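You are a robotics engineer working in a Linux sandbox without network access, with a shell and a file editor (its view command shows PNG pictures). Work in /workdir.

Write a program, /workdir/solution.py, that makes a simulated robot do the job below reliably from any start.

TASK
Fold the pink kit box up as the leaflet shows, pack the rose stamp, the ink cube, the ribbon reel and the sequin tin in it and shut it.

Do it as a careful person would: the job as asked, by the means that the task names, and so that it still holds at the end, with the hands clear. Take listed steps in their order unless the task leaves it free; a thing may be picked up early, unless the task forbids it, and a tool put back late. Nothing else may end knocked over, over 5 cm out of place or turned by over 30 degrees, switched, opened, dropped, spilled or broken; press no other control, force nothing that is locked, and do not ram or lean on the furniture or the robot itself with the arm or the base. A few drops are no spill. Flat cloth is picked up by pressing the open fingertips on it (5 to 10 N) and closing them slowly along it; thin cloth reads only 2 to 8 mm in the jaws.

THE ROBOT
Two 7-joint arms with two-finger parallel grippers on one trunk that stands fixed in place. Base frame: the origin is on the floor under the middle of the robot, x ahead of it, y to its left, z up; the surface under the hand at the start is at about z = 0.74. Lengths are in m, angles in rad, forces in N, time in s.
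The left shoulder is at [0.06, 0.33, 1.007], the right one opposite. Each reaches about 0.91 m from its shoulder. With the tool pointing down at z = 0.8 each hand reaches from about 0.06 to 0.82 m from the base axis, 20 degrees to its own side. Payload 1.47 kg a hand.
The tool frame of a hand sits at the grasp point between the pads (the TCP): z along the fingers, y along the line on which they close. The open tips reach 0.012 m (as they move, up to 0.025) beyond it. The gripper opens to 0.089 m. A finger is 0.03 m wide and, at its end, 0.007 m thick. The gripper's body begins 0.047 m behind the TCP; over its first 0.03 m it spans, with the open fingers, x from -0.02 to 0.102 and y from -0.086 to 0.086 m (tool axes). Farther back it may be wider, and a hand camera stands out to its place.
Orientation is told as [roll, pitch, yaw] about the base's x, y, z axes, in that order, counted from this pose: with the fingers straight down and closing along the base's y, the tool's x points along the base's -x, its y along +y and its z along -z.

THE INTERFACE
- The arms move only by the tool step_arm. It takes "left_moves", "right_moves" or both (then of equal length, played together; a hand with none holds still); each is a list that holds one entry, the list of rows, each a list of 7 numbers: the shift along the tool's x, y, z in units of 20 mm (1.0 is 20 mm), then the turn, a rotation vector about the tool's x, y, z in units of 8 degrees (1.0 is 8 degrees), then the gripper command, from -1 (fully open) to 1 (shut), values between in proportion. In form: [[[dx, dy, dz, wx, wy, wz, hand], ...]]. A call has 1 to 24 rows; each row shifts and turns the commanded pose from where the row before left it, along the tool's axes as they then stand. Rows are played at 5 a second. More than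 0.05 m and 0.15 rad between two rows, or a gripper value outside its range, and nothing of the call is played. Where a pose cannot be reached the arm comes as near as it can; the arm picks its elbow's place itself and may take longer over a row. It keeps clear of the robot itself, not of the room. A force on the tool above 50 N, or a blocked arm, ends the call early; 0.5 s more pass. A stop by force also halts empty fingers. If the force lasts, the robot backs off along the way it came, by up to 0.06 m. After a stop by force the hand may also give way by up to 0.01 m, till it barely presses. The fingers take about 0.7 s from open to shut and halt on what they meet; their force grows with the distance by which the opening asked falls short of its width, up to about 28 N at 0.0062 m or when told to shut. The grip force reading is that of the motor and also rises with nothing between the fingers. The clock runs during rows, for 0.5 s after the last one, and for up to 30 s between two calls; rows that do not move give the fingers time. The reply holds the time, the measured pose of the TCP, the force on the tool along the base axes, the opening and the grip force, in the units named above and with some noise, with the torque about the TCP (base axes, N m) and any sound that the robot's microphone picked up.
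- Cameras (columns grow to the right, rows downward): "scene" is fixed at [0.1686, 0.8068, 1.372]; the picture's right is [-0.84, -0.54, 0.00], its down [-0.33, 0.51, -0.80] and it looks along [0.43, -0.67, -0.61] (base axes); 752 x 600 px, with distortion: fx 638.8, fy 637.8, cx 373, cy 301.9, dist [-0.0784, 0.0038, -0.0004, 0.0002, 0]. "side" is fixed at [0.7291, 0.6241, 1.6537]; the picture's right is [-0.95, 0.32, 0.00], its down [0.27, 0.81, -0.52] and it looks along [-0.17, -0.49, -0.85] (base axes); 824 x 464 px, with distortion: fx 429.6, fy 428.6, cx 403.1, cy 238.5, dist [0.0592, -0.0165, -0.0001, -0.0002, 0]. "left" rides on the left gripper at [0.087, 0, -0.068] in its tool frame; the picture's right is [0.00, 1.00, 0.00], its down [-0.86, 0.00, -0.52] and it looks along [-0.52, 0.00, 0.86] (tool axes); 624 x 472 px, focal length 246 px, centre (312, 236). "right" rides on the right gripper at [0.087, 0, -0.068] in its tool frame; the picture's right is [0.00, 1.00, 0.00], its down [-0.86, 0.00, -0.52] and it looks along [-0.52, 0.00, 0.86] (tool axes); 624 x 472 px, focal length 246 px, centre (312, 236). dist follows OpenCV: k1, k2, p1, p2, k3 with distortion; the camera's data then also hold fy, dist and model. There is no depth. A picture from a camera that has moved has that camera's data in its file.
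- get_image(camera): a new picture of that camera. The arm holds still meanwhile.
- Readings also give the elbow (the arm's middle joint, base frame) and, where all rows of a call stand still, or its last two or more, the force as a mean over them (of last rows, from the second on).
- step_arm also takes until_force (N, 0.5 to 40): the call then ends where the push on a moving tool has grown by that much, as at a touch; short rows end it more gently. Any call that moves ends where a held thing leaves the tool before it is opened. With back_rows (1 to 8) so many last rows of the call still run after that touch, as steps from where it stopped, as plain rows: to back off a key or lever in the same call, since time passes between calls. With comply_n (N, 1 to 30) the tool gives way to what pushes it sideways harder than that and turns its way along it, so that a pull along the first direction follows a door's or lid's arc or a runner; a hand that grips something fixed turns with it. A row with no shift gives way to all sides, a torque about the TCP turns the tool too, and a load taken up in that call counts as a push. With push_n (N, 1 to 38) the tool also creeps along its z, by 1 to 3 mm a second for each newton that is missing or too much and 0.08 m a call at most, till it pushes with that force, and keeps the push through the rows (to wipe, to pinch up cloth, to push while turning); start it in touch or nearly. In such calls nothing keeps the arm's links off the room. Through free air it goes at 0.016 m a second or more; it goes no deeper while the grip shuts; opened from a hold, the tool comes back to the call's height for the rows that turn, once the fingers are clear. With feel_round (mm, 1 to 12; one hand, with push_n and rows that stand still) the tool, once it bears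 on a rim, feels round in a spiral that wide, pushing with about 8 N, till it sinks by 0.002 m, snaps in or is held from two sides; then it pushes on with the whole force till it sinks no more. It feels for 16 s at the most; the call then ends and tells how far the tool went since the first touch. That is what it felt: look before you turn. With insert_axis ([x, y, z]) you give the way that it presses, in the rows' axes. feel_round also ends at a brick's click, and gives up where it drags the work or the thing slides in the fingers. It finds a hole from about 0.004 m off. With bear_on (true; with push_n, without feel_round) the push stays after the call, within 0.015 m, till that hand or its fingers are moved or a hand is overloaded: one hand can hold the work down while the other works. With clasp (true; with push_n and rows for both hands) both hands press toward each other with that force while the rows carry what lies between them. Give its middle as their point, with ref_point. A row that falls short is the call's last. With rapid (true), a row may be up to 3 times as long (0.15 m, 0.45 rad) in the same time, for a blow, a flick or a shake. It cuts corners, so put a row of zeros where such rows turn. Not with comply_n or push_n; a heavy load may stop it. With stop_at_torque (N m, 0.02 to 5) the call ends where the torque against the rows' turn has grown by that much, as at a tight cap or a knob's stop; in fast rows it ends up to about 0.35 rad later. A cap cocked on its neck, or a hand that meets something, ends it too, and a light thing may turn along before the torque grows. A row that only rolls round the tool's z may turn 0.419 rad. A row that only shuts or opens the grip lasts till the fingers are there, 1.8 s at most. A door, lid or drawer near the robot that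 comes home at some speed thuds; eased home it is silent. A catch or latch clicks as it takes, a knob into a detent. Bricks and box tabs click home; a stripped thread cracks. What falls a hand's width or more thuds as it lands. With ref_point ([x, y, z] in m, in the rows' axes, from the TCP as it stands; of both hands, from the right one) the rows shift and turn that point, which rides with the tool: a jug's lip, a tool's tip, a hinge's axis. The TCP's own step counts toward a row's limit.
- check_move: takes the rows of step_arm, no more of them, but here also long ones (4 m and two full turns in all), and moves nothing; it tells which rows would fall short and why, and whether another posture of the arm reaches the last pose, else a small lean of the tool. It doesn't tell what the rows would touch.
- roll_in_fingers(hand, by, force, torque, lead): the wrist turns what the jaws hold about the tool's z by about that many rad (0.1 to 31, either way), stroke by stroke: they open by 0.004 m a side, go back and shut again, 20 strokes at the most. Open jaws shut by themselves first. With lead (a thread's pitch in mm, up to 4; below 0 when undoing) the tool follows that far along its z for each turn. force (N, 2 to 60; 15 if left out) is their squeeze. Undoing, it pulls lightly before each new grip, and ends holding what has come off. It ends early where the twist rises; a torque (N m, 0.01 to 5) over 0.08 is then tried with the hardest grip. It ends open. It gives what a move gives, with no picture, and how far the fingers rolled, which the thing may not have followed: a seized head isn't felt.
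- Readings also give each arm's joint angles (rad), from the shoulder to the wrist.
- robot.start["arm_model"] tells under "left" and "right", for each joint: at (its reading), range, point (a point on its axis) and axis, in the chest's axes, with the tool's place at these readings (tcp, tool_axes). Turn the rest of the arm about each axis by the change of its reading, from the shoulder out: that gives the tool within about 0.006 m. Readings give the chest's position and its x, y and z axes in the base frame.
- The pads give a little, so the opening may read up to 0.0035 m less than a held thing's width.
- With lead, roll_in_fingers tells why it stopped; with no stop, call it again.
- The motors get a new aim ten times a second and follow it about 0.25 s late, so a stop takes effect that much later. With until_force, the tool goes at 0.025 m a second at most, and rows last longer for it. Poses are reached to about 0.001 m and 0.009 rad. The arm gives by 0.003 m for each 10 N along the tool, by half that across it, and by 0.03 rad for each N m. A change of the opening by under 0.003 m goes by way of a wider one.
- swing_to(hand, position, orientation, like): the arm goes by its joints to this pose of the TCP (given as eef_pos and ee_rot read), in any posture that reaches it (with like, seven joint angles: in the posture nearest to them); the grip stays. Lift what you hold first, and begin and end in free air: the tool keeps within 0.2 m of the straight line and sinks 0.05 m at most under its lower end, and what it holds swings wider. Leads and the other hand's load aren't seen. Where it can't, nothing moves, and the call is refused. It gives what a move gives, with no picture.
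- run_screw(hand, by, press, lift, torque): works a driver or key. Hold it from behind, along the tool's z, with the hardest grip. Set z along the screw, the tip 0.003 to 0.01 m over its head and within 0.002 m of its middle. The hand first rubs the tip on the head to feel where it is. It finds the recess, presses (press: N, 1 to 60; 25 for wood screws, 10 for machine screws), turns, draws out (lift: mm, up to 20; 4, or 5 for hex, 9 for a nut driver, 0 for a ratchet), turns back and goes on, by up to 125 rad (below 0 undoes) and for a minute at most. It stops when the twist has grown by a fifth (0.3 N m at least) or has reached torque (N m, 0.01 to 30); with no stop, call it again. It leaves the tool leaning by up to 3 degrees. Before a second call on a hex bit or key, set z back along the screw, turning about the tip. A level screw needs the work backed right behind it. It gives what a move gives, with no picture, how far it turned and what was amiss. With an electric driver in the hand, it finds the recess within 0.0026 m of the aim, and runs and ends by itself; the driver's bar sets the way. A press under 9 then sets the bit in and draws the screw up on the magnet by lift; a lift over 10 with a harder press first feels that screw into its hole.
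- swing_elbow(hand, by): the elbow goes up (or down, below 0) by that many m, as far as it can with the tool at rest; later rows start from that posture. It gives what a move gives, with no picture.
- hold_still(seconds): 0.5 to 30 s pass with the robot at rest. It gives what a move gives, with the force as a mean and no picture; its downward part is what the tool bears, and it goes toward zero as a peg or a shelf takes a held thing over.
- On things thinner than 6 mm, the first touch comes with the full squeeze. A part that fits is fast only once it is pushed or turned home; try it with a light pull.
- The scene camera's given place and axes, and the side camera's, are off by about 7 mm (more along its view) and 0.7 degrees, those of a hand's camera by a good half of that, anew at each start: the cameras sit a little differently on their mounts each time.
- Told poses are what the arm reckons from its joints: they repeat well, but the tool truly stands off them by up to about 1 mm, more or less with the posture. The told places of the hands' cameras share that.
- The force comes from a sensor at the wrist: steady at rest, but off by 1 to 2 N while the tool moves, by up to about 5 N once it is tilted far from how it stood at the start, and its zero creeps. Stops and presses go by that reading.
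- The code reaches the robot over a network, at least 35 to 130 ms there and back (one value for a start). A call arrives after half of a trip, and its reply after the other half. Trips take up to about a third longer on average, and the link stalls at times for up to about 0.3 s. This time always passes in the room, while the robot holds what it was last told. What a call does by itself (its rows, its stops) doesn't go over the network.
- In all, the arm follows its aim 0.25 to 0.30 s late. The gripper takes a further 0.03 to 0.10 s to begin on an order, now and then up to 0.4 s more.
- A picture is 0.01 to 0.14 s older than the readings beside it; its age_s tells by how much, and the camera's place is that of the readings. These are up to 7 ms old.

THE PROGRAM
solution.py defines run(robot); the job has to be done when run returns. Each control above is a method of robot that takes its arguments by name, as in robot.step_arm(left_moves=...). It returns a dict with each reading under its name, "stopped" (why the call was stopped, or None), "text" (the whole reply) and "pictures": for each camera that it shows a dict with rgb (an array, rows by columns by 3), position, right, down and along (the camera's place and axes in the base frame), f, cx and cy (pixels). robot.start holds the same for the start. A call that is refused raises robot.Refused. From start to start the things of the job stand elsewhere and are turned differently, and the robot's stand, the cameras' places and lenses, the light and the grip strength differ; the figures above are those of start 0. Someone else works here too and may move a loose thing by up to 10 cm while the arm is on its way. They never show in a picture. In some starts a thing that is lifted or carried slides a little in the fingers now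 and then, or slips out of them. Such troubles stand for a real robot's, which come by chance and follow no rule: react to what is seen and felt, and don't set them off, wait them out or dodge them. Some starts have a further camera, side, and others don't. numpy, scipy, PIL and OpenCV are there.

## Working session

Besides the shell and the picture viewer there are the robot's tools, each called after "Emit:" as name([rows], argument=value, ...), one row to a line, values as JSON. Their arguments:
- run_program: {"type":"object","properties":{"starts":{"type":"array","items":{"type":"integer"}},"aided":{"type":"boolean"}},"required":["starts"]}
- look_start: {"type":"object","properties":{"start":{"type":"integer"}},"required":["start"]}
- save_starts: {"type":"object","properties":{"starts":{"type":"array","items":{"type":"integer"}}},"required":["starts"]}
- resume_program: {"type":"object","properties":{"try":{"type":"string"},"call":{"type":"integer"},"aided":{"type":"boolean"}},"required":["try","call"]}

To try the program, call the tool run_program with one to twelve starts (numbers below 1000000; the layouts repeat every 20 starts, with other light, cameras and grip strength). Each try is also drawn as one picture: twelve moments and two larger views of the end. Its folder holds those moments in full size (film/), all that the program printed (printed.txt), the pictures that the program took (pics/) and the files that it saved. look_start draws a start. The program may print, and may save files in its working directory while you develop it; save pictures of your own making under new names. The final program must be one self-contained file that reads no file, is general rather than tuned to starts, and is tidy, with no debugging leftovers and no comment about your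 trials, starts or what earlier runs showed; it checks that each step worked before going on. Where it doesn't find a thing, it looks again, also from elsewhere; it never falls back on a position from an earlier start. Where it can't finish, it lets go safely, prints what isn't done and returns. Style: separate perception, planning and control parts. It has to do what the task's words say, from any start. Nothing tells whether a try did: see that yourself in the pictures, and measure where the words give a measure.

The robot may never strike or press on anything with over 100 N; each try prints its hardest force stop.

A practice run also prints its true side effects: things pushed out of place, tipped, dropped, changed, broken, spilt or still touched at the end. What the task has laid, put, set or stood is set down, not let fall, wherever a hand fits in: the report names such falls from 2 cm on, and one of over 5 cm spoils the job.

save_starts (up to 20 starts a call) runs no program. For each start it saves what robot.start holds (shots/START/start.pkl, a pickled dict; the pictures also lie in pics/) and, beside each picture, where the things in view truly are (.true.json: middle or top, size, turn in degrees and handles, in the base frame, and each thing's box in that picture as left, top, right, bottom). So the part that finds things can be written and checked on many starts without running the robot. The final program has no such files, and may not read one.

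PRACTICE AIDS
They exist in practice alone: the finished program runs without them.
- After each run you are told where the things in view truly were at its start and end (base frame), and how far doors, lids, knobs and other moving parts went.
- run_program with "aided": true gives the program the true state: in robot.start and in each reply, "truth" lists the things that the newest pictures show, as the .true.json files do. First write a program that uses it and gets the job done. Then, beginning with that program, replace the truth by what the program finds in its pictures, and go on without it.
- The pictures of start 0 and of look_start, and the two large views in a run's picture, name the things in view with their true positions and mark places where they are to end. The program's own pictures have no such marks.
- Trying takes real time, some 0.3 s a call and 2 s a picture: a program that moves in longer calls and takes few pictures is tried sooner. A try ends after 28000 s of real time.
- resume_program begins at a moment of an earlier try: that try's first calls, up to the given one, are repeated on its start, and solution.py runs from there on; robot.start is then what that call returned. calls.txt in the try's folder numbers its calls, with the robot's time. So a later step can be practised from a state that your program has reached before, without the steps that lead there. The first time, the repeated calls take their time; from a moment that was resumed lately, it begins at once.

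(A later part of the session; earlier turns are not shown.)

View /workdir/v/a.png

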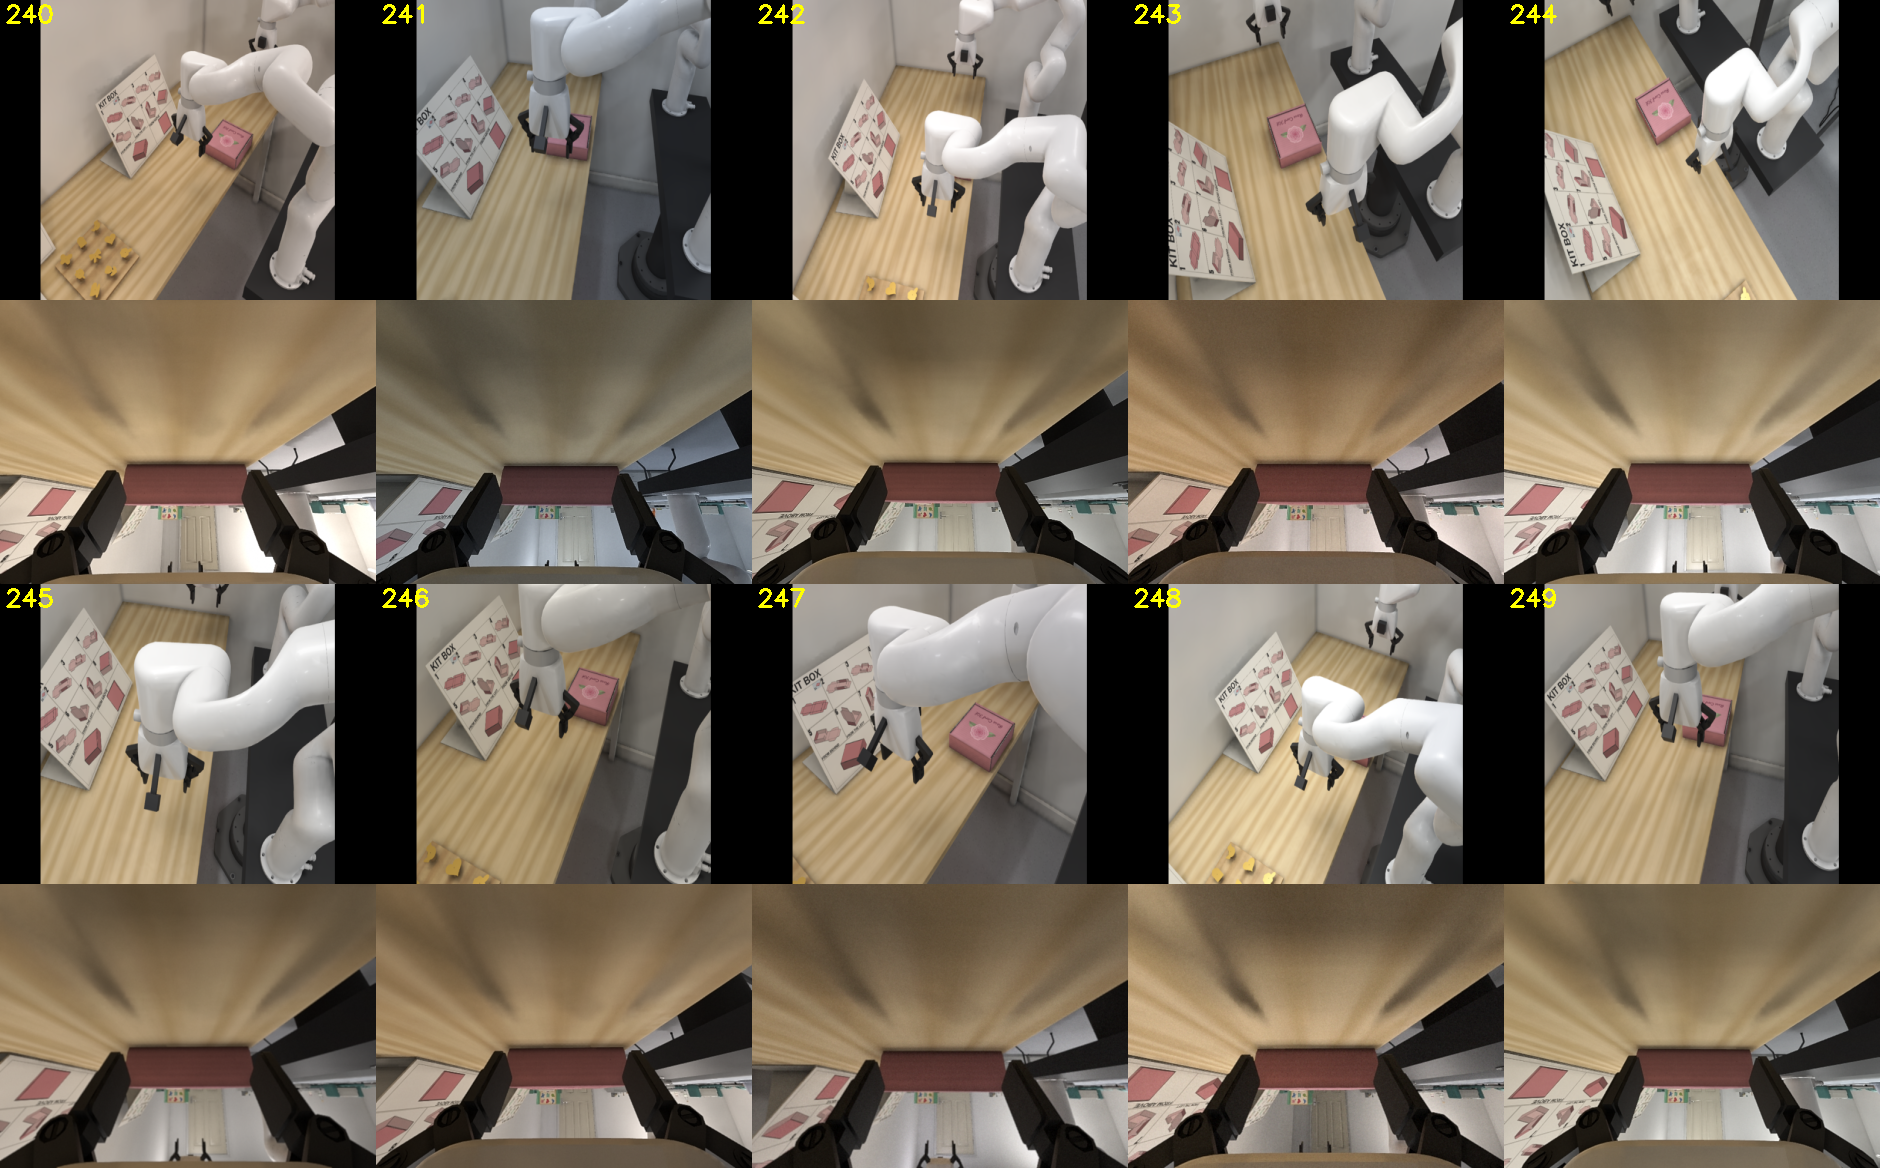

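```bash
cd /workdir && cat > v/insides.py <<'EOF'
import glob,cv2,numpy as np,sys,json
T=[]
for d in sorted(glob.glob(f'/workdir/runs/{sys.argv[1]}*')):
    P=sorted(glob.glob(d+'/pics/*.png'),key=lambda p:int(p.split('/')[-1].split('_')[0]))
    front=P[-1].split('_')[-1]
    p=[q for q in P if q.endswith(front)][-3]
    h=cv2.resize(cv2.imread(p),(376,284),interpolation=cv2.INTER_AREA)
    cv2.putText(h,d[-3:],(5,22),0,0.8,(0,255,255),2); T.append(h)
T+=[T[0]*0]*(-len(T)%5)
cv2.imwrite('/workdir/v/b.png',np.vstack([np.hstack(T[i:i+5]) for i in range(0,len(T),5)]))
EOF
./py v/insides.py 084; for d in runs/084*; do echo $d $(grep -ciE "thud|crack" $d/calls.txt) $(grep -c "left the tool" $d/calls.txt); done; head -c 600 runs/084_start243/calls.txt
```

```text
runs/084_start240 0 0
runs/084_start241 0 0
runs/084_start242 0 0
runs/084_start243 0 0
runs/084_start244 0 0
runs/084_start245 0 0
runs/084_start246 0 0
runs/084_start247 0 0
runs/084_start248 0 0
runs/084_start249 0 0
1 0.1 s get_image
2 0.3 s get_image
3 0.4 s get_image
4 6.4 s swing_to
5 12.3 s swing_to
6 13.3 s step_arm
7 14.3 s step_arm
8 15.4 s step_arm
9 16.2 s step_arm
10 16.2 s get_image
11 16.4 s get_image
12 17.5 s step_arm
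13 18.5 s step_arm
14 19.5 s step_arm
15 20.5 s step_arm
16 21.6 s step_arm
17 22.7 s step_arm
18 23.7 s step_arm
19 24.7 s step_arm
20 25.8 s step_arm
21 26.8 s step_arm
22 27.8 s step_arm
23 28.8 s step_arm
24 28.9 s get_image
25 29.0 s get_image
26 30.1 s step_arm
27 31.1 s step_arm
28 32.1 s step_arm
29 33.1 s step_arm
30 34.2 s step_arm
31 35.2 s step_arm
32 36.2 s step_ar
```

View /workdir/v/b.png

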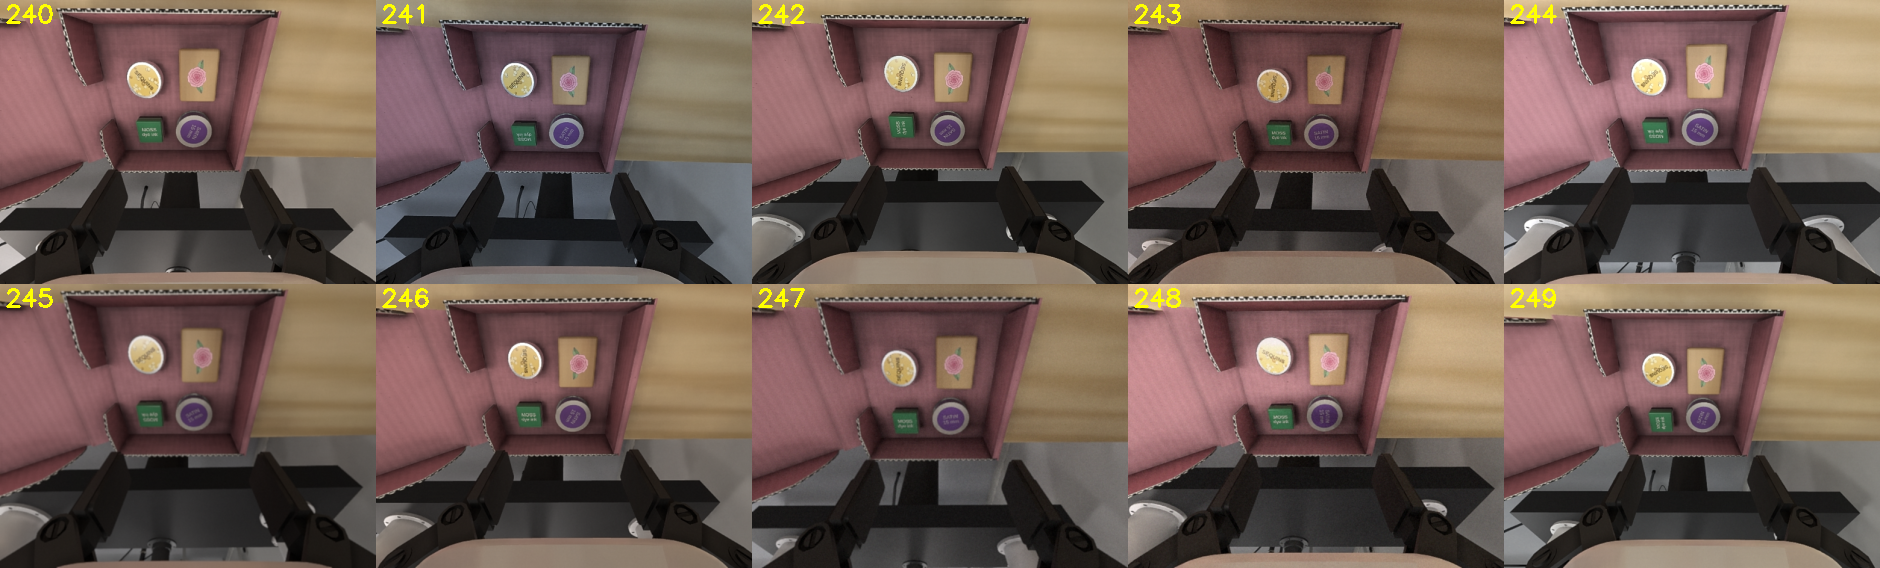

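Emit:
run_program(starts=[250,251,272,253,254,255,256,257,258,259])

```text
start 250: the program ran to its end; ended at 992 s after 526 calls; force stops 0; side effects: none; picture: runs/085_start250/film.png
truly, at the start (base frame, m): pink kit box middle [0.601, -0.088, 0.741], turned 13.0 degrees; rose stamp middle [0.845, -0.311, 0.751], turned 9.0 degrees; pink kit box inside top [0.601, -0.086, 0.743], turned 13.0 degrees; ink cube middle [0.471, 0.322, 0.75], turned 133.0 degrees; ribbon reel middle [0.562, -0.433, 0.75], turned 44.0 degrees; sequin tin middle [0.797, 0.29, 0.751], turned -170.0 degrees; pink kit box left front ear middle [0.52, -0.225, 0.741], turned to -0.0 degrees (shut 90.0, open 0.0); pink kit box left side middle [0.494, -0.113, 0.741], turned to 0.0 degrees (shut 90.0, open 0.0); pink kit box front wall middle [0.627, -0.2, 0.741], turned to -0.0 degrees (shut 90.0, open 0.0); pink kit box left lid wing middle [0.453, 0.111, 0.741], turned to 0.0 degrees (shut 90.0, open 0.0); pink kit box wall top middle [0.634, -0.228, 0.741], turned to -0.0 degrees (shut 90.0, open 0.0); pink kit box inner wall middle [0.64, -0.256, 0.741], turned to -0.0 degrees (shut 90.0, open 0.0); pink kit box left back ear middle [0.469, -0.001, 0.741], turned to 0.0 degrees (shut 90.0, open 0.0); pink kit box lid middle [0.55, 0.13, 0.741], turned to 0.0 degrees (shut 90.0, open 0.0); pink kit box lid flap middle [0.527, 0.233, 0.741], turned to 0.0 degrees (shut 90.0, open 0.0); pink kit box back wall middle [0.575, 0.024, 0.741], turned to -0.0 degrees (shut 90.0, open 0.0)
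truly, at the end (base frame, m): pink kit box middle [0.497, -0.078, 0.741], turned 1.0 degrees; rose stamp middle [0.53, -0.106, 0.754], turned 1.0 degrees; pink kit box inside top [0.497, -0.076, 0.743], turned 1.0 degrees; ink cube middle [0.456, -0.04, 0.753], turned 91.0 degrees; ribbon reel middle [0.459, -0.105, 0.753], turned 46.0 degrees; sequin tin middle [0.534, -0.04, 0.754], turned -170.0 degrees; pink kit box wall top middle [0.498, -0.164, 0.793], turned to 87.6 degrees (shut 90.0, open 0.0); pink kit box front wall middle [0.498, -0.167, 0.767], turned to 89.4 degrees (shut 90.0, open 0.0); pink kit box lid flap middle [0.498, -0.156, 0.772], turned to 88.7 degrees (shut 90.0, open 0.0); pink kit box inner wall middle [0.498, -0.16, 0.768], turned to 91.6 degrees (shut 90.0, open 0.0); pink kit box left front ear middle [0.443, -0.165, 0.767], turned to 89.6 degrees (shut 90.0, open 0.0); pink kit box right front ear middle [0.553, -0.163, 0.767], turned to 89.6 degrees (shut 90.0, open 0.0); wild rose die middle [0.554, 0.543, 0.776], turned -65.0 degrees; pink kit box lid middle [0.496, -0.072, 0.793], turned to 91.2 degrees (shut 90.0, open 0.0); pink kit box left lid wing middle [0.418, -0.076, 0.773], turned to 93.1 degrees (shut 90.0, open 0.0); heart die middle [0.629, 0.545, 0.776], turned -117.0 degrees
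truly, parts that move: pink kit box left front ear turns from 90 (shut) to 0 (open) degrees: -0 at the start, -26.1 to 159.3 on the way, 89.6 at the end; pink kit box left side turns from 90 (shut) to 0 (open) degrees: 0 at the start, 0 to 145.5 on the way, 89.2 at the end; pink kit box front wall turns from 90 (shut) to 0 (open) degrees: -0 at the start, -0.1 to 90.9 on the way, 89.4 at the end; pink kit box left lid wing turns from 90 (shut) to 0 (open) degrees: 0 at the start, -0.1 to 155.6 on the way, 93.1 at the end; pink kit box wall top turns from 90 (shut) to 0 (open) degrees: -0 at the start, -0.9 to 96.9 on the way, 87.6 at the end; pink kit box inner wall turns from 90 (shut) to 0 (open) degrees: -0 at the start, -0 to 100.7 on the way, 91.6 at the end; pink kit box left back ear turns from 90 (shut) to 0 (open) degrees: 0 at the start, -26.1 to 159.7 on the way, 89.5 at the end; pink kit box lid turns from 90 (shut) to 0 (open) degrees: 0 at the start, -1.1 to 91.6 on the way, 91.2 at the end
The box is folded, packed and shut.

start 251: the program ran to its end; ended at 973 s after 518 calls; force stops 0; side effects: none; picture: runs/085_start251/film.png
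truly, at the start (base frame, m): pink kit box middle [0.512, -0.18, 0.741], turned 4.0 degrees; rose stamp middle [0.444, -0.434, 0.751], turned 93.0 degrees; pink kit box inside top [0.512, -0.178, 0.743], turned 4.0 degrees; ink cube middle [0.375, 0.199, 0.75], turned 161.0 degrees; ribbon reel middle [0.723, -0.356, 0.75], turned -134.0 degrees; sequin tin middle [0.491, 0.354, 0.751], turned -32.0 degrees; pink kit box inner wall middle [0.523, -0.352, 0.741], turned to -0.0 degrees (shut 90.0, open 0.0); pink kit box wall top middle [0.521, -0.323, 0.741], turned to -0.0 degrees (shut 90.0, open 0.0); pink kit box front wall middle [0.52, -0.295, 0.741], turned to -0.0 degrees (shut 90.0, open 0.0); pink kit box right front ear middle [0.629, -0.288, 0.741], turned to -0.0 degrees (shut 90.0, open 0.0); pink kit box left front ear middle [0.41, -0.302, 0.741], turned to -0.0 degrees (shut 90.0, open 0.0); pink kit box right side middle [0.622, -0.173, 0.741], turned to 0.0 degrees (shut 90.0, open 0.0); pink kit box left lid wing middle [0.398, 0.041, 0.741], turned to 0.0 degrees (shut 90.0, open 0.0); pink kit box left side middle [0.403, -0.187, 0.741], turned to 0.0 degrees (shut 90.0, open 0.0); pink kit box left back ear middle [0.395, -0.073, 0.741], turned to 0.0 degrees (shut 90.0, open 0.0); pink kit box lid middle [0.498, 0.044, 0.741], turned to 0.0 degrees (shut 90.0, open 0.0)
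truly, at the end (base frame, m): pink kit box middle [0.391, -0.08, 0.741], turned 1.0 degrees; rose stamp middle [0.424, -0.107, 0.754], turned -179.0 degrees; pink kit box inside top [0.391, -0.078, 0.743], turned 1.0 degrees; ink cube middle [0.351, -0.042, 0.753], turned -179.0 degrees; sequin tin middle [0.426, -0.046, 0.754], turned -31.0 degrees; pink kit box wall top middle [0.392, -0.166, 0.793], turned to 88.4 degrees (shut 90.0, open 0.0); pink kit box front wall middle [0.392, -0.169, 0.767], turned to 89.4 degrees (shut 90.0, open 0.0); pink kit box lid flap middle [0.392, -0.158, 0.772], turned to 88.0 degrees (shut 90.0, open 0.0); pink kit box inner wall middle [0.392, -0.162, 0.768], turned to 90.8 degrees (shut 90.0, open 0.0); pink kit box right front ear middle [0.447, -0.165, 0.767], turned to 89.6 degrees (shut 90.0, open 0.0); pink kit box left front ear middle [0.337, -0.166, 0.767], turned to 89.6 degrees (shut 90.0, open 0.0); wild rose die middle [0.454, 0.493, 0.776], turned -65.0 degrees; heart die middle [0.529, 0.495, 0.776], turned -117.0 degrees; pink kit box lid middle [0.391, -0.073, 0.793], turned to 91.8 degrees (shut 90.0, open 0.0); tulip die middle [0.454, 0.565, 0.776], turned -65.0 degrees; pink kit box right lid wing middle [0.469, -0.075, 0.773], turned to 92.5 degrees (shut 90.0, open 0.0)
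truly, parts that move: pink kit box inner wall turns from 90 (shut) to 0 (open) degrees: -0 at the start, -0 to 100.7 on the way, 90.8 at the end; pink kit box wall top turns from 90 (shut) to 0 (open) degrees: -0 at the start, -0.7 to 95.9 on the way, 88.4 at the end; pink kit box front wall turns from 90 (shut) to 0 (open) degrees: -0 at the start, -0.1 to 90.7 on the way, 89.4 at the end; pink kit box right front ear turns from 90 (shut) to 0 (open) degrees: -0 at the start, -27.9 to 159.8 on the way, 89.6 at the end; pink kit box left front ear turns from 90 (shut) to 0 (open) degrees: -0 at the start, -32.6 to 158.6 on the way, 89.6 at the end; pink kit box right side turns from 90 (shut) to 0 (open) degrees: 0 at the start, 0 to 146.6 on the way, 89.2 at the end; pink kit box left lid wing turns from 90 (shut) to 0 (open) degrees: 0 at the start, 0 to 154.6 on the way, 92.5 at the end; pink kit box left side turns from 90 (shut) to 0 (open) degrees: 0 at the start, 0 to 147.8 on the way, 89.2 at the end
The box is folded, packed and shut.

start 272: the program ran to its end; ended at 993 s after 541 calls; force stops 0; side effects: none; picture: runs/085_start272/film.png
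truly, at the start (base frame, m): pink kit box middle [0.639, -0.079, 0.741], turned 10.0 degrees; rose stamp middle [0.728, -0.427, 0.751], turned -86.0 degrees; pink kit box inside top [0.639, -0.077, 0.743], turned 10.0 degrees; ink cube middle [0.692, 0.365, 0.75], turned 88.0 degrees; ribbon reel middle [0.549, -0.31, 0.75], turned 59.0 degrees; sequin tin middle [0.617, 0.391, 0.751], turned 91.0 degrees; pink kit box left front ear middle [0.551, -0.211, 0.741], turned to -0.0 degrees (shut 90.0, open 0.0); pink kit box left side middle [0.531, -0.097, 0.741], turned to 0.0 degrees (shut 90.0, open 0.0); pink kit box left lid wing middle [0.503, 0.129, 0.741], turned to 0.0 degrees (shut 90.0, open 0.0); pink kit box lid flap middle [0.584, 0.246, 0.741], turned to 0.0 degrees (shut 90.0, open 0.0); pink kit box lid middle [0.602, 0.142, 0.741], turned to 0.0 degrees (shut 90.0, open 0.0); pink kit box left back ear middle [0.512, 0.015, 0.741], turned to 0.0 degrees (shut 90.0, open 0.0); pink kit box front wall middle [0.659, -0.192, 0.741], turned to -0.0 degrees (shut 90.0, open 0.0); pink kit box wall top middle [0.663, -0.221, 0.741], turned to -0.0 degrees (shut 90.0, open 0.0); pink kit box inner wall middle [0.668, -0.249, 0.741], turned to -0.0 degrees (shut 90.0, open 0.0); pink kit box back wall middle [0.62, 0.034, 0.741], turned to -0.0 degrees (shut 90.0, open 0.0)
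truly, at the end (base frame, m): pink kit box middle [0.546, -0.081, 0.741], turned 1.0 degrees; rose stamp middle [0.579, -0.109, 0.754], turned 1.0 degrees; pink kit box inside top [0.546, -0.079, 0.743], turned 1.0 degrees; ink cube middle [0.504, -0.039, 0.753], turned 91.0 degrees; ribbon reel middle [0.505, -0.103, 0.753], turned 61.0 degrees; sequin tin middle [0.578, -0.042, 0.754], turned 2.0 degrees; pink kit box wall top middle [0.547, -0.167, 0.793], turned to 87.3 degrees (shut 90.0, open 0.0); pink kit box front wall middle [0.547, -0.17, 0.767], turned to 89.4 degrees (shut 90.0, open 0.0); pink kit box lid flap middle [0.547, -0.159, 0.772], turned to 88.8 degrees (shut 90.0, open 0.0); pink kit box inner wall middle [0.547, -0.163, 0.768], turned to 91.9 degrees (shut 90.0, open 0.0); pink kit box left front ear middle [0.492, -0.167, 0.767], turned to 89.6 degrees (shut 90.0, open 0.0); pink kit box right front ear middle [0.602, -0.166, 0.767], turned to 89.6 degrees (shut 90.0, open 0.0); pink kit box lid middle [0.546, -0.075, 0.793], turned to 91.1 degrees (shut 90.0, open 0.0); pink kit box left lid wing middle [0.468, -0.079, 0.773], turned to 94.0 degrees (shut 90.0, open 0.0); pink kit box right lid wing middle [0.624, -0.077, 0.773], turned to 94.3 degrees (shut 90.0, open 0.0); pink kit box left side middle [0.462, -0.082, 0.767], turned to 89.2 degrees (shut 90.0, open 0.0)
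truly, parts that move: pink kit box left front ear turns from 90 (shut) to 0 (open) degrees: -0 at the start, -27.9 to 160.2 on the way, 89.6 at the end; pink kit box left side turns from 90 (shut) to 0 (open) degrees: 0 at the start, 0 to 146.6 on the way, 89.2 at the end; pink kit box left lid wing turns from 90 (shut) to 0 (open) degrees: 0 at the start, 0 to 157.1 on the way, 94 at the end; pink kit box lid flap turns from 90 (shut) to 0 (open) degrees: 0 at the start, 0 to 117.1 on the way, 88.8 at the end; pink kit box lid turns from 90 (shut) to 0 (open) degrees: 0 at the start, -1.1 to 91.1 on the way, 91.1 at the end; pink kit box left back ear turns from 90 (shut) to 0 (open) degrees: 0 at the start, -27.9 to 158.6 on the way, 89.5 at the end; pink kit box front wall turns from 90 (shut) to 0 (open) degrees: -0 at the start, -0.1 to 91.1 on the way, 89.4 at the end; pink kit box wall top turns from 90 (shut) to 0 (open) degrees: -0 at the start, -0.8 to 98.1 on the way, 87.3 at the end
The box is folded, packed and shut.

start 253: the program ran to its end; ended at 1033 s after 572 calls; force stops 0; side effects: none; picture: runs/085_start253/film.png
truly, at the start (base frame, m): pink kit box middle [0.57, -0.095, 0.741], turned 29.0 degrees; rose stamp middle [0.471, -0.373, 0.751], turned 142.0 degrees; pink kit box inside top [0.569, -0.093, 0.743], turned 29.0 degrees; ink cube middle [0.459, 0.326, 0.75], turned -14.0 degrees; ribbon reel middle [0.593, -0.399, 0.75], turned -54.0 degrees; sequin tin middle [0.659, 0.186, 0.751], turned -22.0 degrees; pink kit box right lid wing middle [0.546, 0.153, 0.741], turned to 0.0 degrees (shut 90.0, open 0.0); pink kit box lid middle [0.461, 0.102, 0.741], turned to 0.0 degrees (shut 90.0, open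 0.0); pink kit box right back ear middle [0.61, 0.058, 0.741], turned to 0.0 degrees (shut 90.0, open 0.0); pink kit box lid flap middle [0.41, 0.193, 0.741], turned to 0.0 degrees (shut 90.0, open 0.0); pink kit box left front ear middle [0.53, -0.248, 0.741], turned to -0.0 degrees (shut 90.0, open 0.0); pink kit box back wall middle [0.514, 0.006, 0.741], turned to -0.0 degrees (shut 90.0, open 0.0); box leaflet middle [0.828, 0.111, 0.873], turned -86.0 degrees; pink kit box inner wall middle [0.653, -0.245, 0.741], turned to -0.0 degrees (shut 90.0, open 0.0); pink kit box wall top middle [0.639, -0.22, 0.741], turned to -0.0 degrees (shut 90.0, open 0.0); pink kit box front wall middle [0.625, -0.195, 0.741], turned to -0.0 degrees (shut 90.0, open 0.0)
truly, at the end (base frame, m): pink kit box middle [0.445, -0.077, 0.741], turned 0.0 degrees; rose stamp middle [0.477, -0.106, 0.754], turned 180.0 degrees; pink kit box inside top [0.445, -0.076, 0.743], turned 0.0 degrees; ink cube middle [0.401, -0.037, 0.753], turned 0.0 degrees; ribbon reel middle [0.408, -0.102, 0.753], turned -54.0 degrees; sequin tin middle [0.479, -0.045, 0.754], turned 114.0 degrees; pink kit box wall top middle [0.445, -0.163, 0.793], turned to 84.8 degrees (shut 90.0, open 0.0); pink kit box front wall middle [0.445, -0.167, 0.767], turned to 89.5 degrees (shut 90.0, open 0.0); pink kit box lid flap middle [0.445, -0.156, 0.772], turned to 89.2 degrees (shut 90.0, open 0.0); pink kit box inner wall middle [0.445, -0.16, 0.768], turned to 94.4 degrees (shut 90.0, open 0.0); pink kit box right front ear middle [0.5, -0.163, 0.767], turned to 89.6 degrees (shut 90.0, open 0.0); pink kit box left front ear middle [0.39, -0.164, 0.767], turned to 89.6 degrees (shut 90.0, open 0.0); pink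 kit box lid middle [0.445, -0.072, 0.793], turned to 90.7 degrees (shut 90.0, open 0.0); pink kit box right lid wing middle [0.523, -0.075, 0.773], turned to 92.7 degrees (shut 90.0, open 0.0); pink kit box left lid wing middle [0.365, -0.075, 0.773], turned to 89.5 degrees (shut 90.0, open 0.0); pink kit box right side middle [0.529, -0.077, 0.767], turned to 89.2 degrees (shut 90.0, open 0.0)
truly, parts that move: pink kit box right lid wing turns from 90 (shut) to 0 (open) degrees: 0 at the start, 0 to 155 on the way, 92.7 at the end; pink kit box lid turns from 90 (shut) to 0 (open) degrees: 0 at the start, -1.3 to 90.7 on the way, 90.7 at the end; pink kit box right back ear turns from 90 (shut) to 0 (open) degrees: 0 at the start, -27.9 to 158.3 on the way, 89.5 at the end; pink kit box lid flap turns from 90 (shut) to 0 (open) degrees: 0 at the start, 0 to 117.5 on the way, 89.2 at the end; pink kit box left front ear turns from 90 (shut) to 0 (open) degrees: -0 at the start, -27.9 to 159.7 on the way, 89.6 at the end; pink kit box back wall turns from 90 (shut) to 0 (open) degrees: -0 at the start, -0.2 to 90.5 on the way, 89 at the end; pink kit box inner wall turns from 90 (shut) to 0 (open) degrees: -0 at the start, -0 to 101 on the way, 94.4 at the end; pink kit box wall top turns from 90 (shut) to 0 (open) degrees: -0 at the start, -0.8 to 96.9 on the way, 84.8 at the end
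The box is folded, packed and shut.

start 254: the program ran to its end; ended at 1211 s after 786 calls; force stops 0; side effects: none; picture: runs/085_start254/film.png
truly, at the start (base frame, m): pink kit box middle [0.579, 0.024, 0.741], turned -20.0 degrees; rose stamp middle [0.666, -0.245, 0.751], turned 63.0 degrees; pink kit box inside top [0.58, 0.026, 0.743], turned -20.0 degrees; ink cube middle [0.687, 0.43, 0.75], turned -151.0 degrees; ribbon reel middle [0.505, -0.288, 0.75], turned 51.0 degrees; sequin tin middle [0.504, 0.466, 0.751], turned -116.0 degrees; pink kit box inner wall middle [0.52, -0.137, 0.741], turned to -0.0 degrees (shut 90.0, open 0.0); pink kit box wall top middle [0.53, -0.111, 0.741], turned to -0.0 degrees (shut 90.0, open 0.0); pink kit box left front ear middle [0.437, -0.046, 0.741], turned to -0.0 degrees (shut 90.0, open 0.0); pink kit box front wall middle [0.54, -0.084, 0.741], turned to -0.0 degrees (shut 90.0, open 0.0); pink kit box left back ear middle [0.516, 0.169, 0.741], turned to 0.0 degrees (shut 90.0, open 0.0); pink kit box right front ear middle [0.643, -0.121, 0.741], turned to -0.0 degrees (shut 90.0, open 0.0); pink kit box left side middle [0.476, 0.062, 0.741], turned to 0.0 degrees (shut 90.0, open 0.0); pink kit box left lid wing middle [0.564, 0.272, 0.741], turned to 0.0 degrees (shut 90.0, open 0.0); pink kit box right side middle [0.682, -0.014, 0.741], turned to 0.0 degrees (shut 90.0, open 0.0); pink kit box back wall middle [0.619, 0.132, 0.741], turned to -0.0 degrees (shut 90.0, open 0.0)
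truly, at the end (base frame, m): pink kit box middle [0.497, -0.018, 0.741], turned 0.0 degrees; rose stamp middle [0.529, -0.049, 0.754], turned 0.0 degrees; pink kit box inside top [0.497, -0.016, 0.743], turned 0.0 degrees; ink cube middle [0.454, 0.018, 0.753], turned 179.0 degrees; ribbon reel middle [0.456, -0.045, 0.753], turned 49.0 degrees; sequin tin middle [0.528, 0.019, 0.754], turned 153.0 degrees; pink kit box wall top middle [0.497, -0.104, 0.793], turned to 85.3 degrees (shut 90.0, open 0.0); pink kit box front wall middle [0.497, -0.107, 0.767], turned to 89.5 degrees (shut 90.0, open 0.0); pink kit box lid flap middle [0.497, -0.096, 0.772], turned to 89.0 degrees (shut 90.0, open 0.0); pink kit box inner wall middle [0.497, -0.1, 0.768], turned to 93.9 degrees (shut 90.0, open 0.0); pink kit box right front ear middle [0.552, -0.104, 0.767], turned to 89.6 degrees (shut 90.0, open 0.0); pink kit box left front ear middle [0.442, -0.104, 0.767], turned to 89.6 degrees (shut 90.0, open 0.0); pink kit box back wall middle [0.498, 0.072, 0.767], turned to 88.9 degrees (shut 90.0, open 0.0); pink kit box left back ear middle [0.442, 0.068, 0.767], turned to 89.5 degrees (shut 90.0, open 0.0); pink kit box right back ear middle [0.554, 0.067, 0.767], turned to 89.5 degrees (shut 90.0, open 0.0); pink kit box lid middle [0.497, -0.012, 0.793], turned to 90.9 degrees (shut 90.0, open 0.0)
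truly, parts that move: pink kit box inner wall turns from 90 (shut) to 0 (open) degrees: -0 at the start, -0 to 102.5 on the way, 93.9 at the end; pink kit box wall top turns from 90 (shut) to 0 (open) degrees: -0 at the start, -0.9 to 97.3 on the way, 85.3 at the end; pink kit box left front ear turns from 90 (shut) to 0 (open) degrees: -0 at the start, -22.1 to 159.3 on the way, 89.6 at the end; pink kit box front wall turns from 90 (shut) to 0 (open) degrees: -0 at the start, -0.1 to 91.7 on the way, 89.5 at the end; pink kit box left back ear turns from 90 (shut) to 0 (open) degrees: 0 at the start, -22 to 160.6 on the way, 89.5 at the end; pink kit box right front ear turns from 90 (shut) to 0 (open) degrees: -0 at the start, -26 to 157.8 on the way, 89.6 at the end; pink kit box left side turns from 90 (shut) to 0 (open) degrees: 0 at the start, 0 to 144 on the way, 89.2 at the end; pink kit box left lid wing turns from 90 (shut) to 0 (open) degrees: 0 at the start, 0 to 152.5 on the way, 91.1 at the end
The box is folded, packed and shut.

start 255: the program ran to its end; ended at 1064 s after 619 calls; force stops 0; side effects: none; picture: runs/085_start255/film.png
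truly, at the start (base frame, m): pink kit box middle [0.497, 0.007, 0.741], turned -17.0 degrees; rose stamp middle [0.668, -0.41, 0.751], turned 106.0 degrees; pink kit box inside top [0.498, 0.008, 0.743], turned -17.0 degrees; ink cube middle [0.62, 0.405, 0.75], turned -169.0 degrees; ribbon reel middle [0.455, -0.281, 0.75], turned 141.0 degrees; sequin tin middle [0.562, 0.425, 0.751], turned 178.0 degrees; pink kit box right front ear middle [0.57, -0.135, 0.741], turned to -0.0 degrees (shut 90.0, open 0.0); pink kit box inner wall middle [0.448, -0.158, 0.741], turned to -0.0 degrees (shut 90.0, open 0.0); pink kit box wall top middle [0.456, -0.131, 0.741], turned to -0.0 degrees (shut 90.0, open 0.0); pink kit box front wall middle [0.465, -0.103, 0.741], turned to -0.0 degrees (shut 90.0, open 0.0); pink kit box right side middle [0.602, -0.024, 0.741], turned to 0.0 degrees (shut 90.0, open 0.0); pink kit box left back ear middle [0.425, 0.148, 0.741], turned to 0.0 degrees (shut 90.0, open 0.0); pink kit box left lid wing middle [0.467, 0.253, 0.741], turned to 0.0 degrees (shut 90.0, open 0.0); pink kit box back wall middle [0.53, 0.117, 0.741], turned to -0.0 degrees (shut 90.0, open 0.0); pink kit box left front ear middle [0.36, -0.072, 0.741], turned to -0.0 degrees (shut 90.0, open 0.0); pink kit box lid middle [0.561, 0.222, 0.741], turned to 0.0 degrees (shut 90.0, open 0.0)
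truly, at the end (base frame, m): pink kit box middle [0.45, -0.01, 0.741], turned 0.0 degrees; rose stamp middle [0.484, -0.04, 0.754], turned -179.0 degrees; ink cube middle [0.408, 0.027, 0.753], turned -180.0 degrees; ribbon reel middle [0.409, -0.036, 0.753], turned 140.0 degrees; sequin tin middle [0.485, 0.023, 0.754], turned 178.0 degrees; pink kit box wall top middle [0.451, -0.096, 0.793], turned to 84.5 degrees (shut 90.0, open 0.0); pink kit box front wall middle [0.451, -0.099, 0.767], turned to 89.5 degrees (shut 90.0, open 0.0); pink kit box lid flap middle [0.451, -0.089, 0.772], turned to 89.2 degrees (shut 90.0, open 0.0); pink kit box inner wall middle [0.451, -0.092, 0.768], turned to 94.7 degrees (shut 90.0, open 0.0); pink kit box left front ear middle [0.395, -0.096, 0.767], turned to 89.6 degrees (shut 90.0, open 0.0); pink kit box right front ear middle [0.506, -0.096, 0.767], turned to 89.6 degrees (shut 90.0, open 0.0); pink kit box back wall middle [0.45, 0.079, 0.767], turned to 89.0 degrees (shut 90.0, open 0.0); pink kit box right back ear middle [0.506, 0.076, 0.767], turned to 89.5 degrees (shut 90.0, open 0.0); pink kit box left back ear middle [0.394, 0.076, 0.767], turned to 89.5 degrees (shut 90.0, open 0.0); pink kit box lid middle [0.45, -0.004, 0.793], turned to 90.8 degrees (shut 90.0, open 0.0); pink kit box left lid wing middle [0.372, -0.008, 0.773], turned to 93.4 degrees (shut 90.0, open 0.0)
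truly, parts that move: pink kit box right front ear turns from 90 (shut) to 0 (open) degrees: -0 at the start, -26.2 to 158.7 on the way, 89.6 at the end; pink kit box inner wall turns from 90 (shut) to 0 (open) degrees: -0 at the start, -0 to 101.2 on the way, 94.7 at the end; pink kit box wall top turns from 90 (shut) to 0 (open) degrees: -0 at the start, -0.8 to 96.6 on the way, 84.5 at the end; pink kit box front wall turns from 90 (shut) to 0 (open) degrees: -0 at the start, -0.1 to 90.9 on the way, 89.5 at the end; pink kit box right side turns from 90 (shut) to 0 (open) degrees: 0 at the start, 0 to 145.6 on the way, 89.2 at the end; pink kit box left back ear turns from 90 (shut) to 0 (open) degrees: 0 at the start, -25.5 to 159 on the way, 89.5 at the end; pink kit box left lid wing turns from 90 (shut) to 0 (open) degrees: 0 at the start, 0 to 156.1 on the way, 93.4 at the end; pink kit box back wall turns from 90 (shut) to 0 (open) degrees: -0 at the start, -0.1 to 90.5 on the way, 89 at the end
The box is folded, packed and shut.

start 256: the program ran to its end; ended at 1000 s after 525 calls; force stops 0; side effects: none; picture: runs/085_start256/film.png
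truly, at the start (base frame, m): pink kit box middle [0.523, -0.061, 0.741], turned -13.0 degrees; rose stamp middle [0.699, -0.32, 0.751], turned -107.0 degrees; pink kit box inside top [0.523, -0.059, 0.743], turned -13.0 degrees; ink cube middle [0.546, 0.396, 0.75], turned 174.0 degrees; ribbon reel middle [0.475, -0.37, 0.75], turned -87.0 degrees; sequin tin middle [0.473, 0.327, 0.751], turned -17.0 degrees; pink kit box left lid wing middle [0.477, 0.183, 0.741], turned to 0.0 degrees (shut 90.0, open 0.0); pink kit box left back ear middle [0.442, 0.075, 0.741], turned to 0.0 degrees (shut 90.0, open 0.0); pink kit box lid middle [0.573, 0.157, 0.741], turned to 0.0 degrees (shut 90.0, open 0.0); pink kit box back wall middle [0.549, 0.051, 0.741], turned to -0.0 degrees (shut 90.0, open 0.0); pink kit box left side middle [0.416, -0.036, 0.741], turned to 0.0 degrees (shut 90.0, open 0.0); pink kit box lid flap middle [0.597, 0.259, 0.741], turned to 0.0 degrees (shut 90.0, open 0.0); pink kit box right lid wing middle [0.671, 0.138, 0.741], turned to 0.0 degrees (shut 90.0, open 0.0); pink kit box left front ear middle [0.39, -0.148, 0.741], turned to -0.0 degrees (shut 90.0, open 0.0); pink kit box right back ear middle [0.655, 0.025, 0.741], turned to 0.0 degrees (shut 90.0, open 0.0); pink kit box front wall middle [0.496, -0.173, 0.741], turned to -0.0 degrees (shut 90.0, open 0.0)
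truly, at the end (base frame, m): pink kit box middle [0.445, -0.058, 0.741], turned 1.0 degrees; rose stamp middle [0.48, -0.089, 0.754], turned -179.0 degrees; pink kit box inside top [0.445, -0.057, 0.743], turned 1.0 degrees; ink cube middle [0.402, -0.022, 0.753], turned -179.0 degrees; ribbon reel middle [0.406, -0.085, 0.753], turned -86.0 degrees; sequin tin middle [0.477, -0.025, 0.754], turned -17.0 degrees; pink kit box wall top middle [0.446, -0.144, 0.793], turned to 81.6 degrees (shut 90.0, open 0.0); pink kit box front wall middle [0.446, -0.148, 0.767], turned to 89.5 degrees (shut 90.0, open 0.0); pink kit box lid flap middle [0.446, -0.137, 0.773], turned to 89.1 degrees (shut 90.0, open 0.0); pink kit box inner wall middle [0.446, -0.141, 0.768], turned to 97.5 degrees (shut 90.0, open 0.0); pink kit box left front ear middle [0.391, -0.145, 0.767], turned to 89.6 degrees (shut 90.0, open 0.0); pink kit box right front ear middle [0.501, -0.144, 0.767], turned to 89.6 degrees (shut 90.0, open 0.0); wild rose die middle [0.504, 0.543, 0.776], turned -65.0 degrees; pink kit box lid middle [0.445, -0.053, 0.793], turned to 90.8 degrees (shut 90.0, open 0.0); heart die middle [0.579, 0.545, 0.776], turned -117.0 degrees; pink kit box left lid wing middle [0.366, -0.057, 0.773], turned to 91.7 degrees (shut 90.0, open 0.0)
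truly, parts that move: pink kit box left lid wing turns from 90 (shut) to 0 (open) degrees: 0 at the start, 0 to 153.4 on the way, 91.7 at the end; pink kit box left back ear turns from 90 (shut) to 0 (open) degrees: 0 at the start, -25.3 to 159.7 on the way, 89.5 at the end; pink kit box lid turns from 90 (shut) to 0 (open) degrees: 0 at the start, -1.1 to 90.8 on the way, 90.8 at the end; pink kit box back wall turns from 90 (shut) to 0 (open) degrees: -0 at the start, -0.3 to 90.5 on the way, 88.9 at the end; pink kit box left side turns from 90 (shut) to 0 (open) degrees: 0 at the start, 0 to 145.2 on the way, 89.2 at the end; pink kit box lid flap turns from 90 (shut) to 0 (open) degrees: 0 at the start, 0 to 118.1 on the way, 89.1 at the end; pink kit box right lid wing turns from 90 (shut) to 0 (open) degrees: 0 at the start, 0 to 156.4 on the way, 93.6 at the end; pink kit box left front ear turns from 90 (shut) to 0 (open) degrees: -0 at the start, -25.3 to 158.7 on the way, 89.6 at the end
The box is folded, packed and shut.

start 257: the program ran to its end; ended at 1042 s after 575 calls; force stops 0; side effects: none; picture: runs/085_start257/film.png
truly, at the start (base frame, m): pink kit box middle [0.567, -0.015, 0.741], turned -174.0 degrees; rose stamp middle [0.541, -0.428, 0.751], turned 18.0 degrees; pink kit box inside top [0.568, -0.017, 0.743], turned -174.0 degrees; ink cube middle [0.54, 0.239, 0.75], turned 62.0 degrees; ribbon reel middle [0.455, -0.435, 0.75], turned -65.0 degrees; sequin tin middle [0.557, 0.35, 0.751], turned -29.0 degrees; pink kit box inner wall middle [0.55, 0.156, 0.741], turned to 0.0 degrees (shut 90.0, open 0.0); pink kit box wall top middle [0.553, 0.128, 0.741], turned to -0.0 degrees (shut 90.0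, open 0.0); pink kit box front wall middle [0.556, 0.099, 0.741], turned to -0.0 degrees (shut 90.0, open 0.0); pink kit box right front ear middle [0.447, 0.088, 0.741], turned to -0.0 degrees (shut 90.0, open 0.0); pink kit box left front ear middle [0.664, 0.111, 0.741], turned to -0.0 degrees (shut 90.0, open 0.0); pink kit box right side middle [0.458, -0.026, 0.741], turned to 0.0 degrees (shut 90.0, open 0.0); pink kit box right lid wing middle [0.492, -0.252, 0.741], turned to 0.0 degrees (shut 90.0, open 0.0); pink kit box right back ear middle [0.47, -0.14, 0.741], turned to 0.0 degrees (shut 90.0, open 0.0); pink kit box left side middle [0.677, -0.004, 0.741], turned to 0.0 degrees (shut 90.0, open 0.0); box leaflet middle [0.814, 0.047, 0.873], turned -88.0 degrees
truly, at the end (base frame, m): pink kit box middle [0.447, 0.008, 0.741], turned 180.0 degrees; pink kit box inside top [0.447, 0.007, 0.743], turned 180.0 degrees; ink cube middle [0.407, -0.028, 0.753], turned 90.0 degrees; pink kit box wall top middle [0.447, 0.094, 0.793], turned to 86.8 degrees (shut 90.0, open 0.0); wild rose die middle [0.504, 0.543, 0.776], turned -65.0 degrees; pink kit box front wall middle [0.447, 0.098, 0.767], turned to 89.4 degrees (shut 90.0, open 0.0); pink kit box lid flap middle [0.447, 0.087, 0.772], turned to 89.1 degrees (shut 90.0, open 0.0); pink kit box inner wall middle [0.447, 0.091, 0.768], turned to 92.4 degrees (shut 90.0, open 0.0); pink kit box right front ear middle [0.392, 0.095, 0.767], turned to 89.6 degrees (shut 90.0, open 0.0); pink kit box left front ear middle [0.502, 0.094, 0.767], turned to 89.6 degrees (shut 90.0, open 0.0); pink kit box back wall middle [0.446, -0.081, 0.767], turned to 89.0 degrees (shut 90.0, open 0.0); pink kit box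 left back ear middle [0.502, -0.078, 0.767], turned to 89.5 degrees (shut 90.0, open 0.0); pink kit box right back ear middle [0.391, -0.077, 0.767], turned to 89.5 degrees (shut 90.0, open 0.0); tulip die middle [0.504, 0.615, 0.776], turned -65.0 degrees; pink kit box lid middle [0.447, 0.003, 0.793], turned to 90.8 degrees (shut 90.0, open 0.0); bluebird die middle [0.662, 0.542, 0.776], turned -70.0 degrees
truly, parts that move: pink kit box inner wall turns from 90 (shut) to 0 (open) degrees: 0 at the start, 0 to 101 on the way, 92.4 at the end; pink kit box wall top turns from 90 (shut) to 0 (open) degrees: -0 at the start, -0.8 to 97.4 on the way, 86.8 at the end; pink kit box front wall turns from 90 (shut) to 0 (open) degrees: -0 at the start, -0.1 to 91.4 on the way, 89.4 at the end; pink kit box right front ear turns from 90 (shut) to 0 (open) degrees: -0 at the start, -24.3 to 158.4 on the way, 89.6 at the end; pink kit box left front ear turns from 90 (shut) to 0 (open) degrees: -0 at the start, -23.9 to 159.4 on the way, 89.6 at the end; pink kit box right side turns from 90 (shut) to 0 (open) degrees: 0 at the start, 0 to 144.9 on the way, 89.2 at the end; pink kit box right lid wing turns from 90 (shut) to 0 (open) degrees: 0 at the start, -0.1 to 155.2 on the way, 92.8 at the end; pink kit box right back ear turns from 90 (shut) to 0 (open) degrees: 0 at the start, -24.2 to 157.9 on the way, 89.5 at the end
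Could not pack the ink cube: stopped in row 10 (left hand): the held thing left the tool; the commanded pose is now the measured one
The box is folded, packed and shut.

start 258: the program ran to its end; ended at 1040 s after 598 calls; force stops 0; side effects: none; picture: runs/085_start258/film.png
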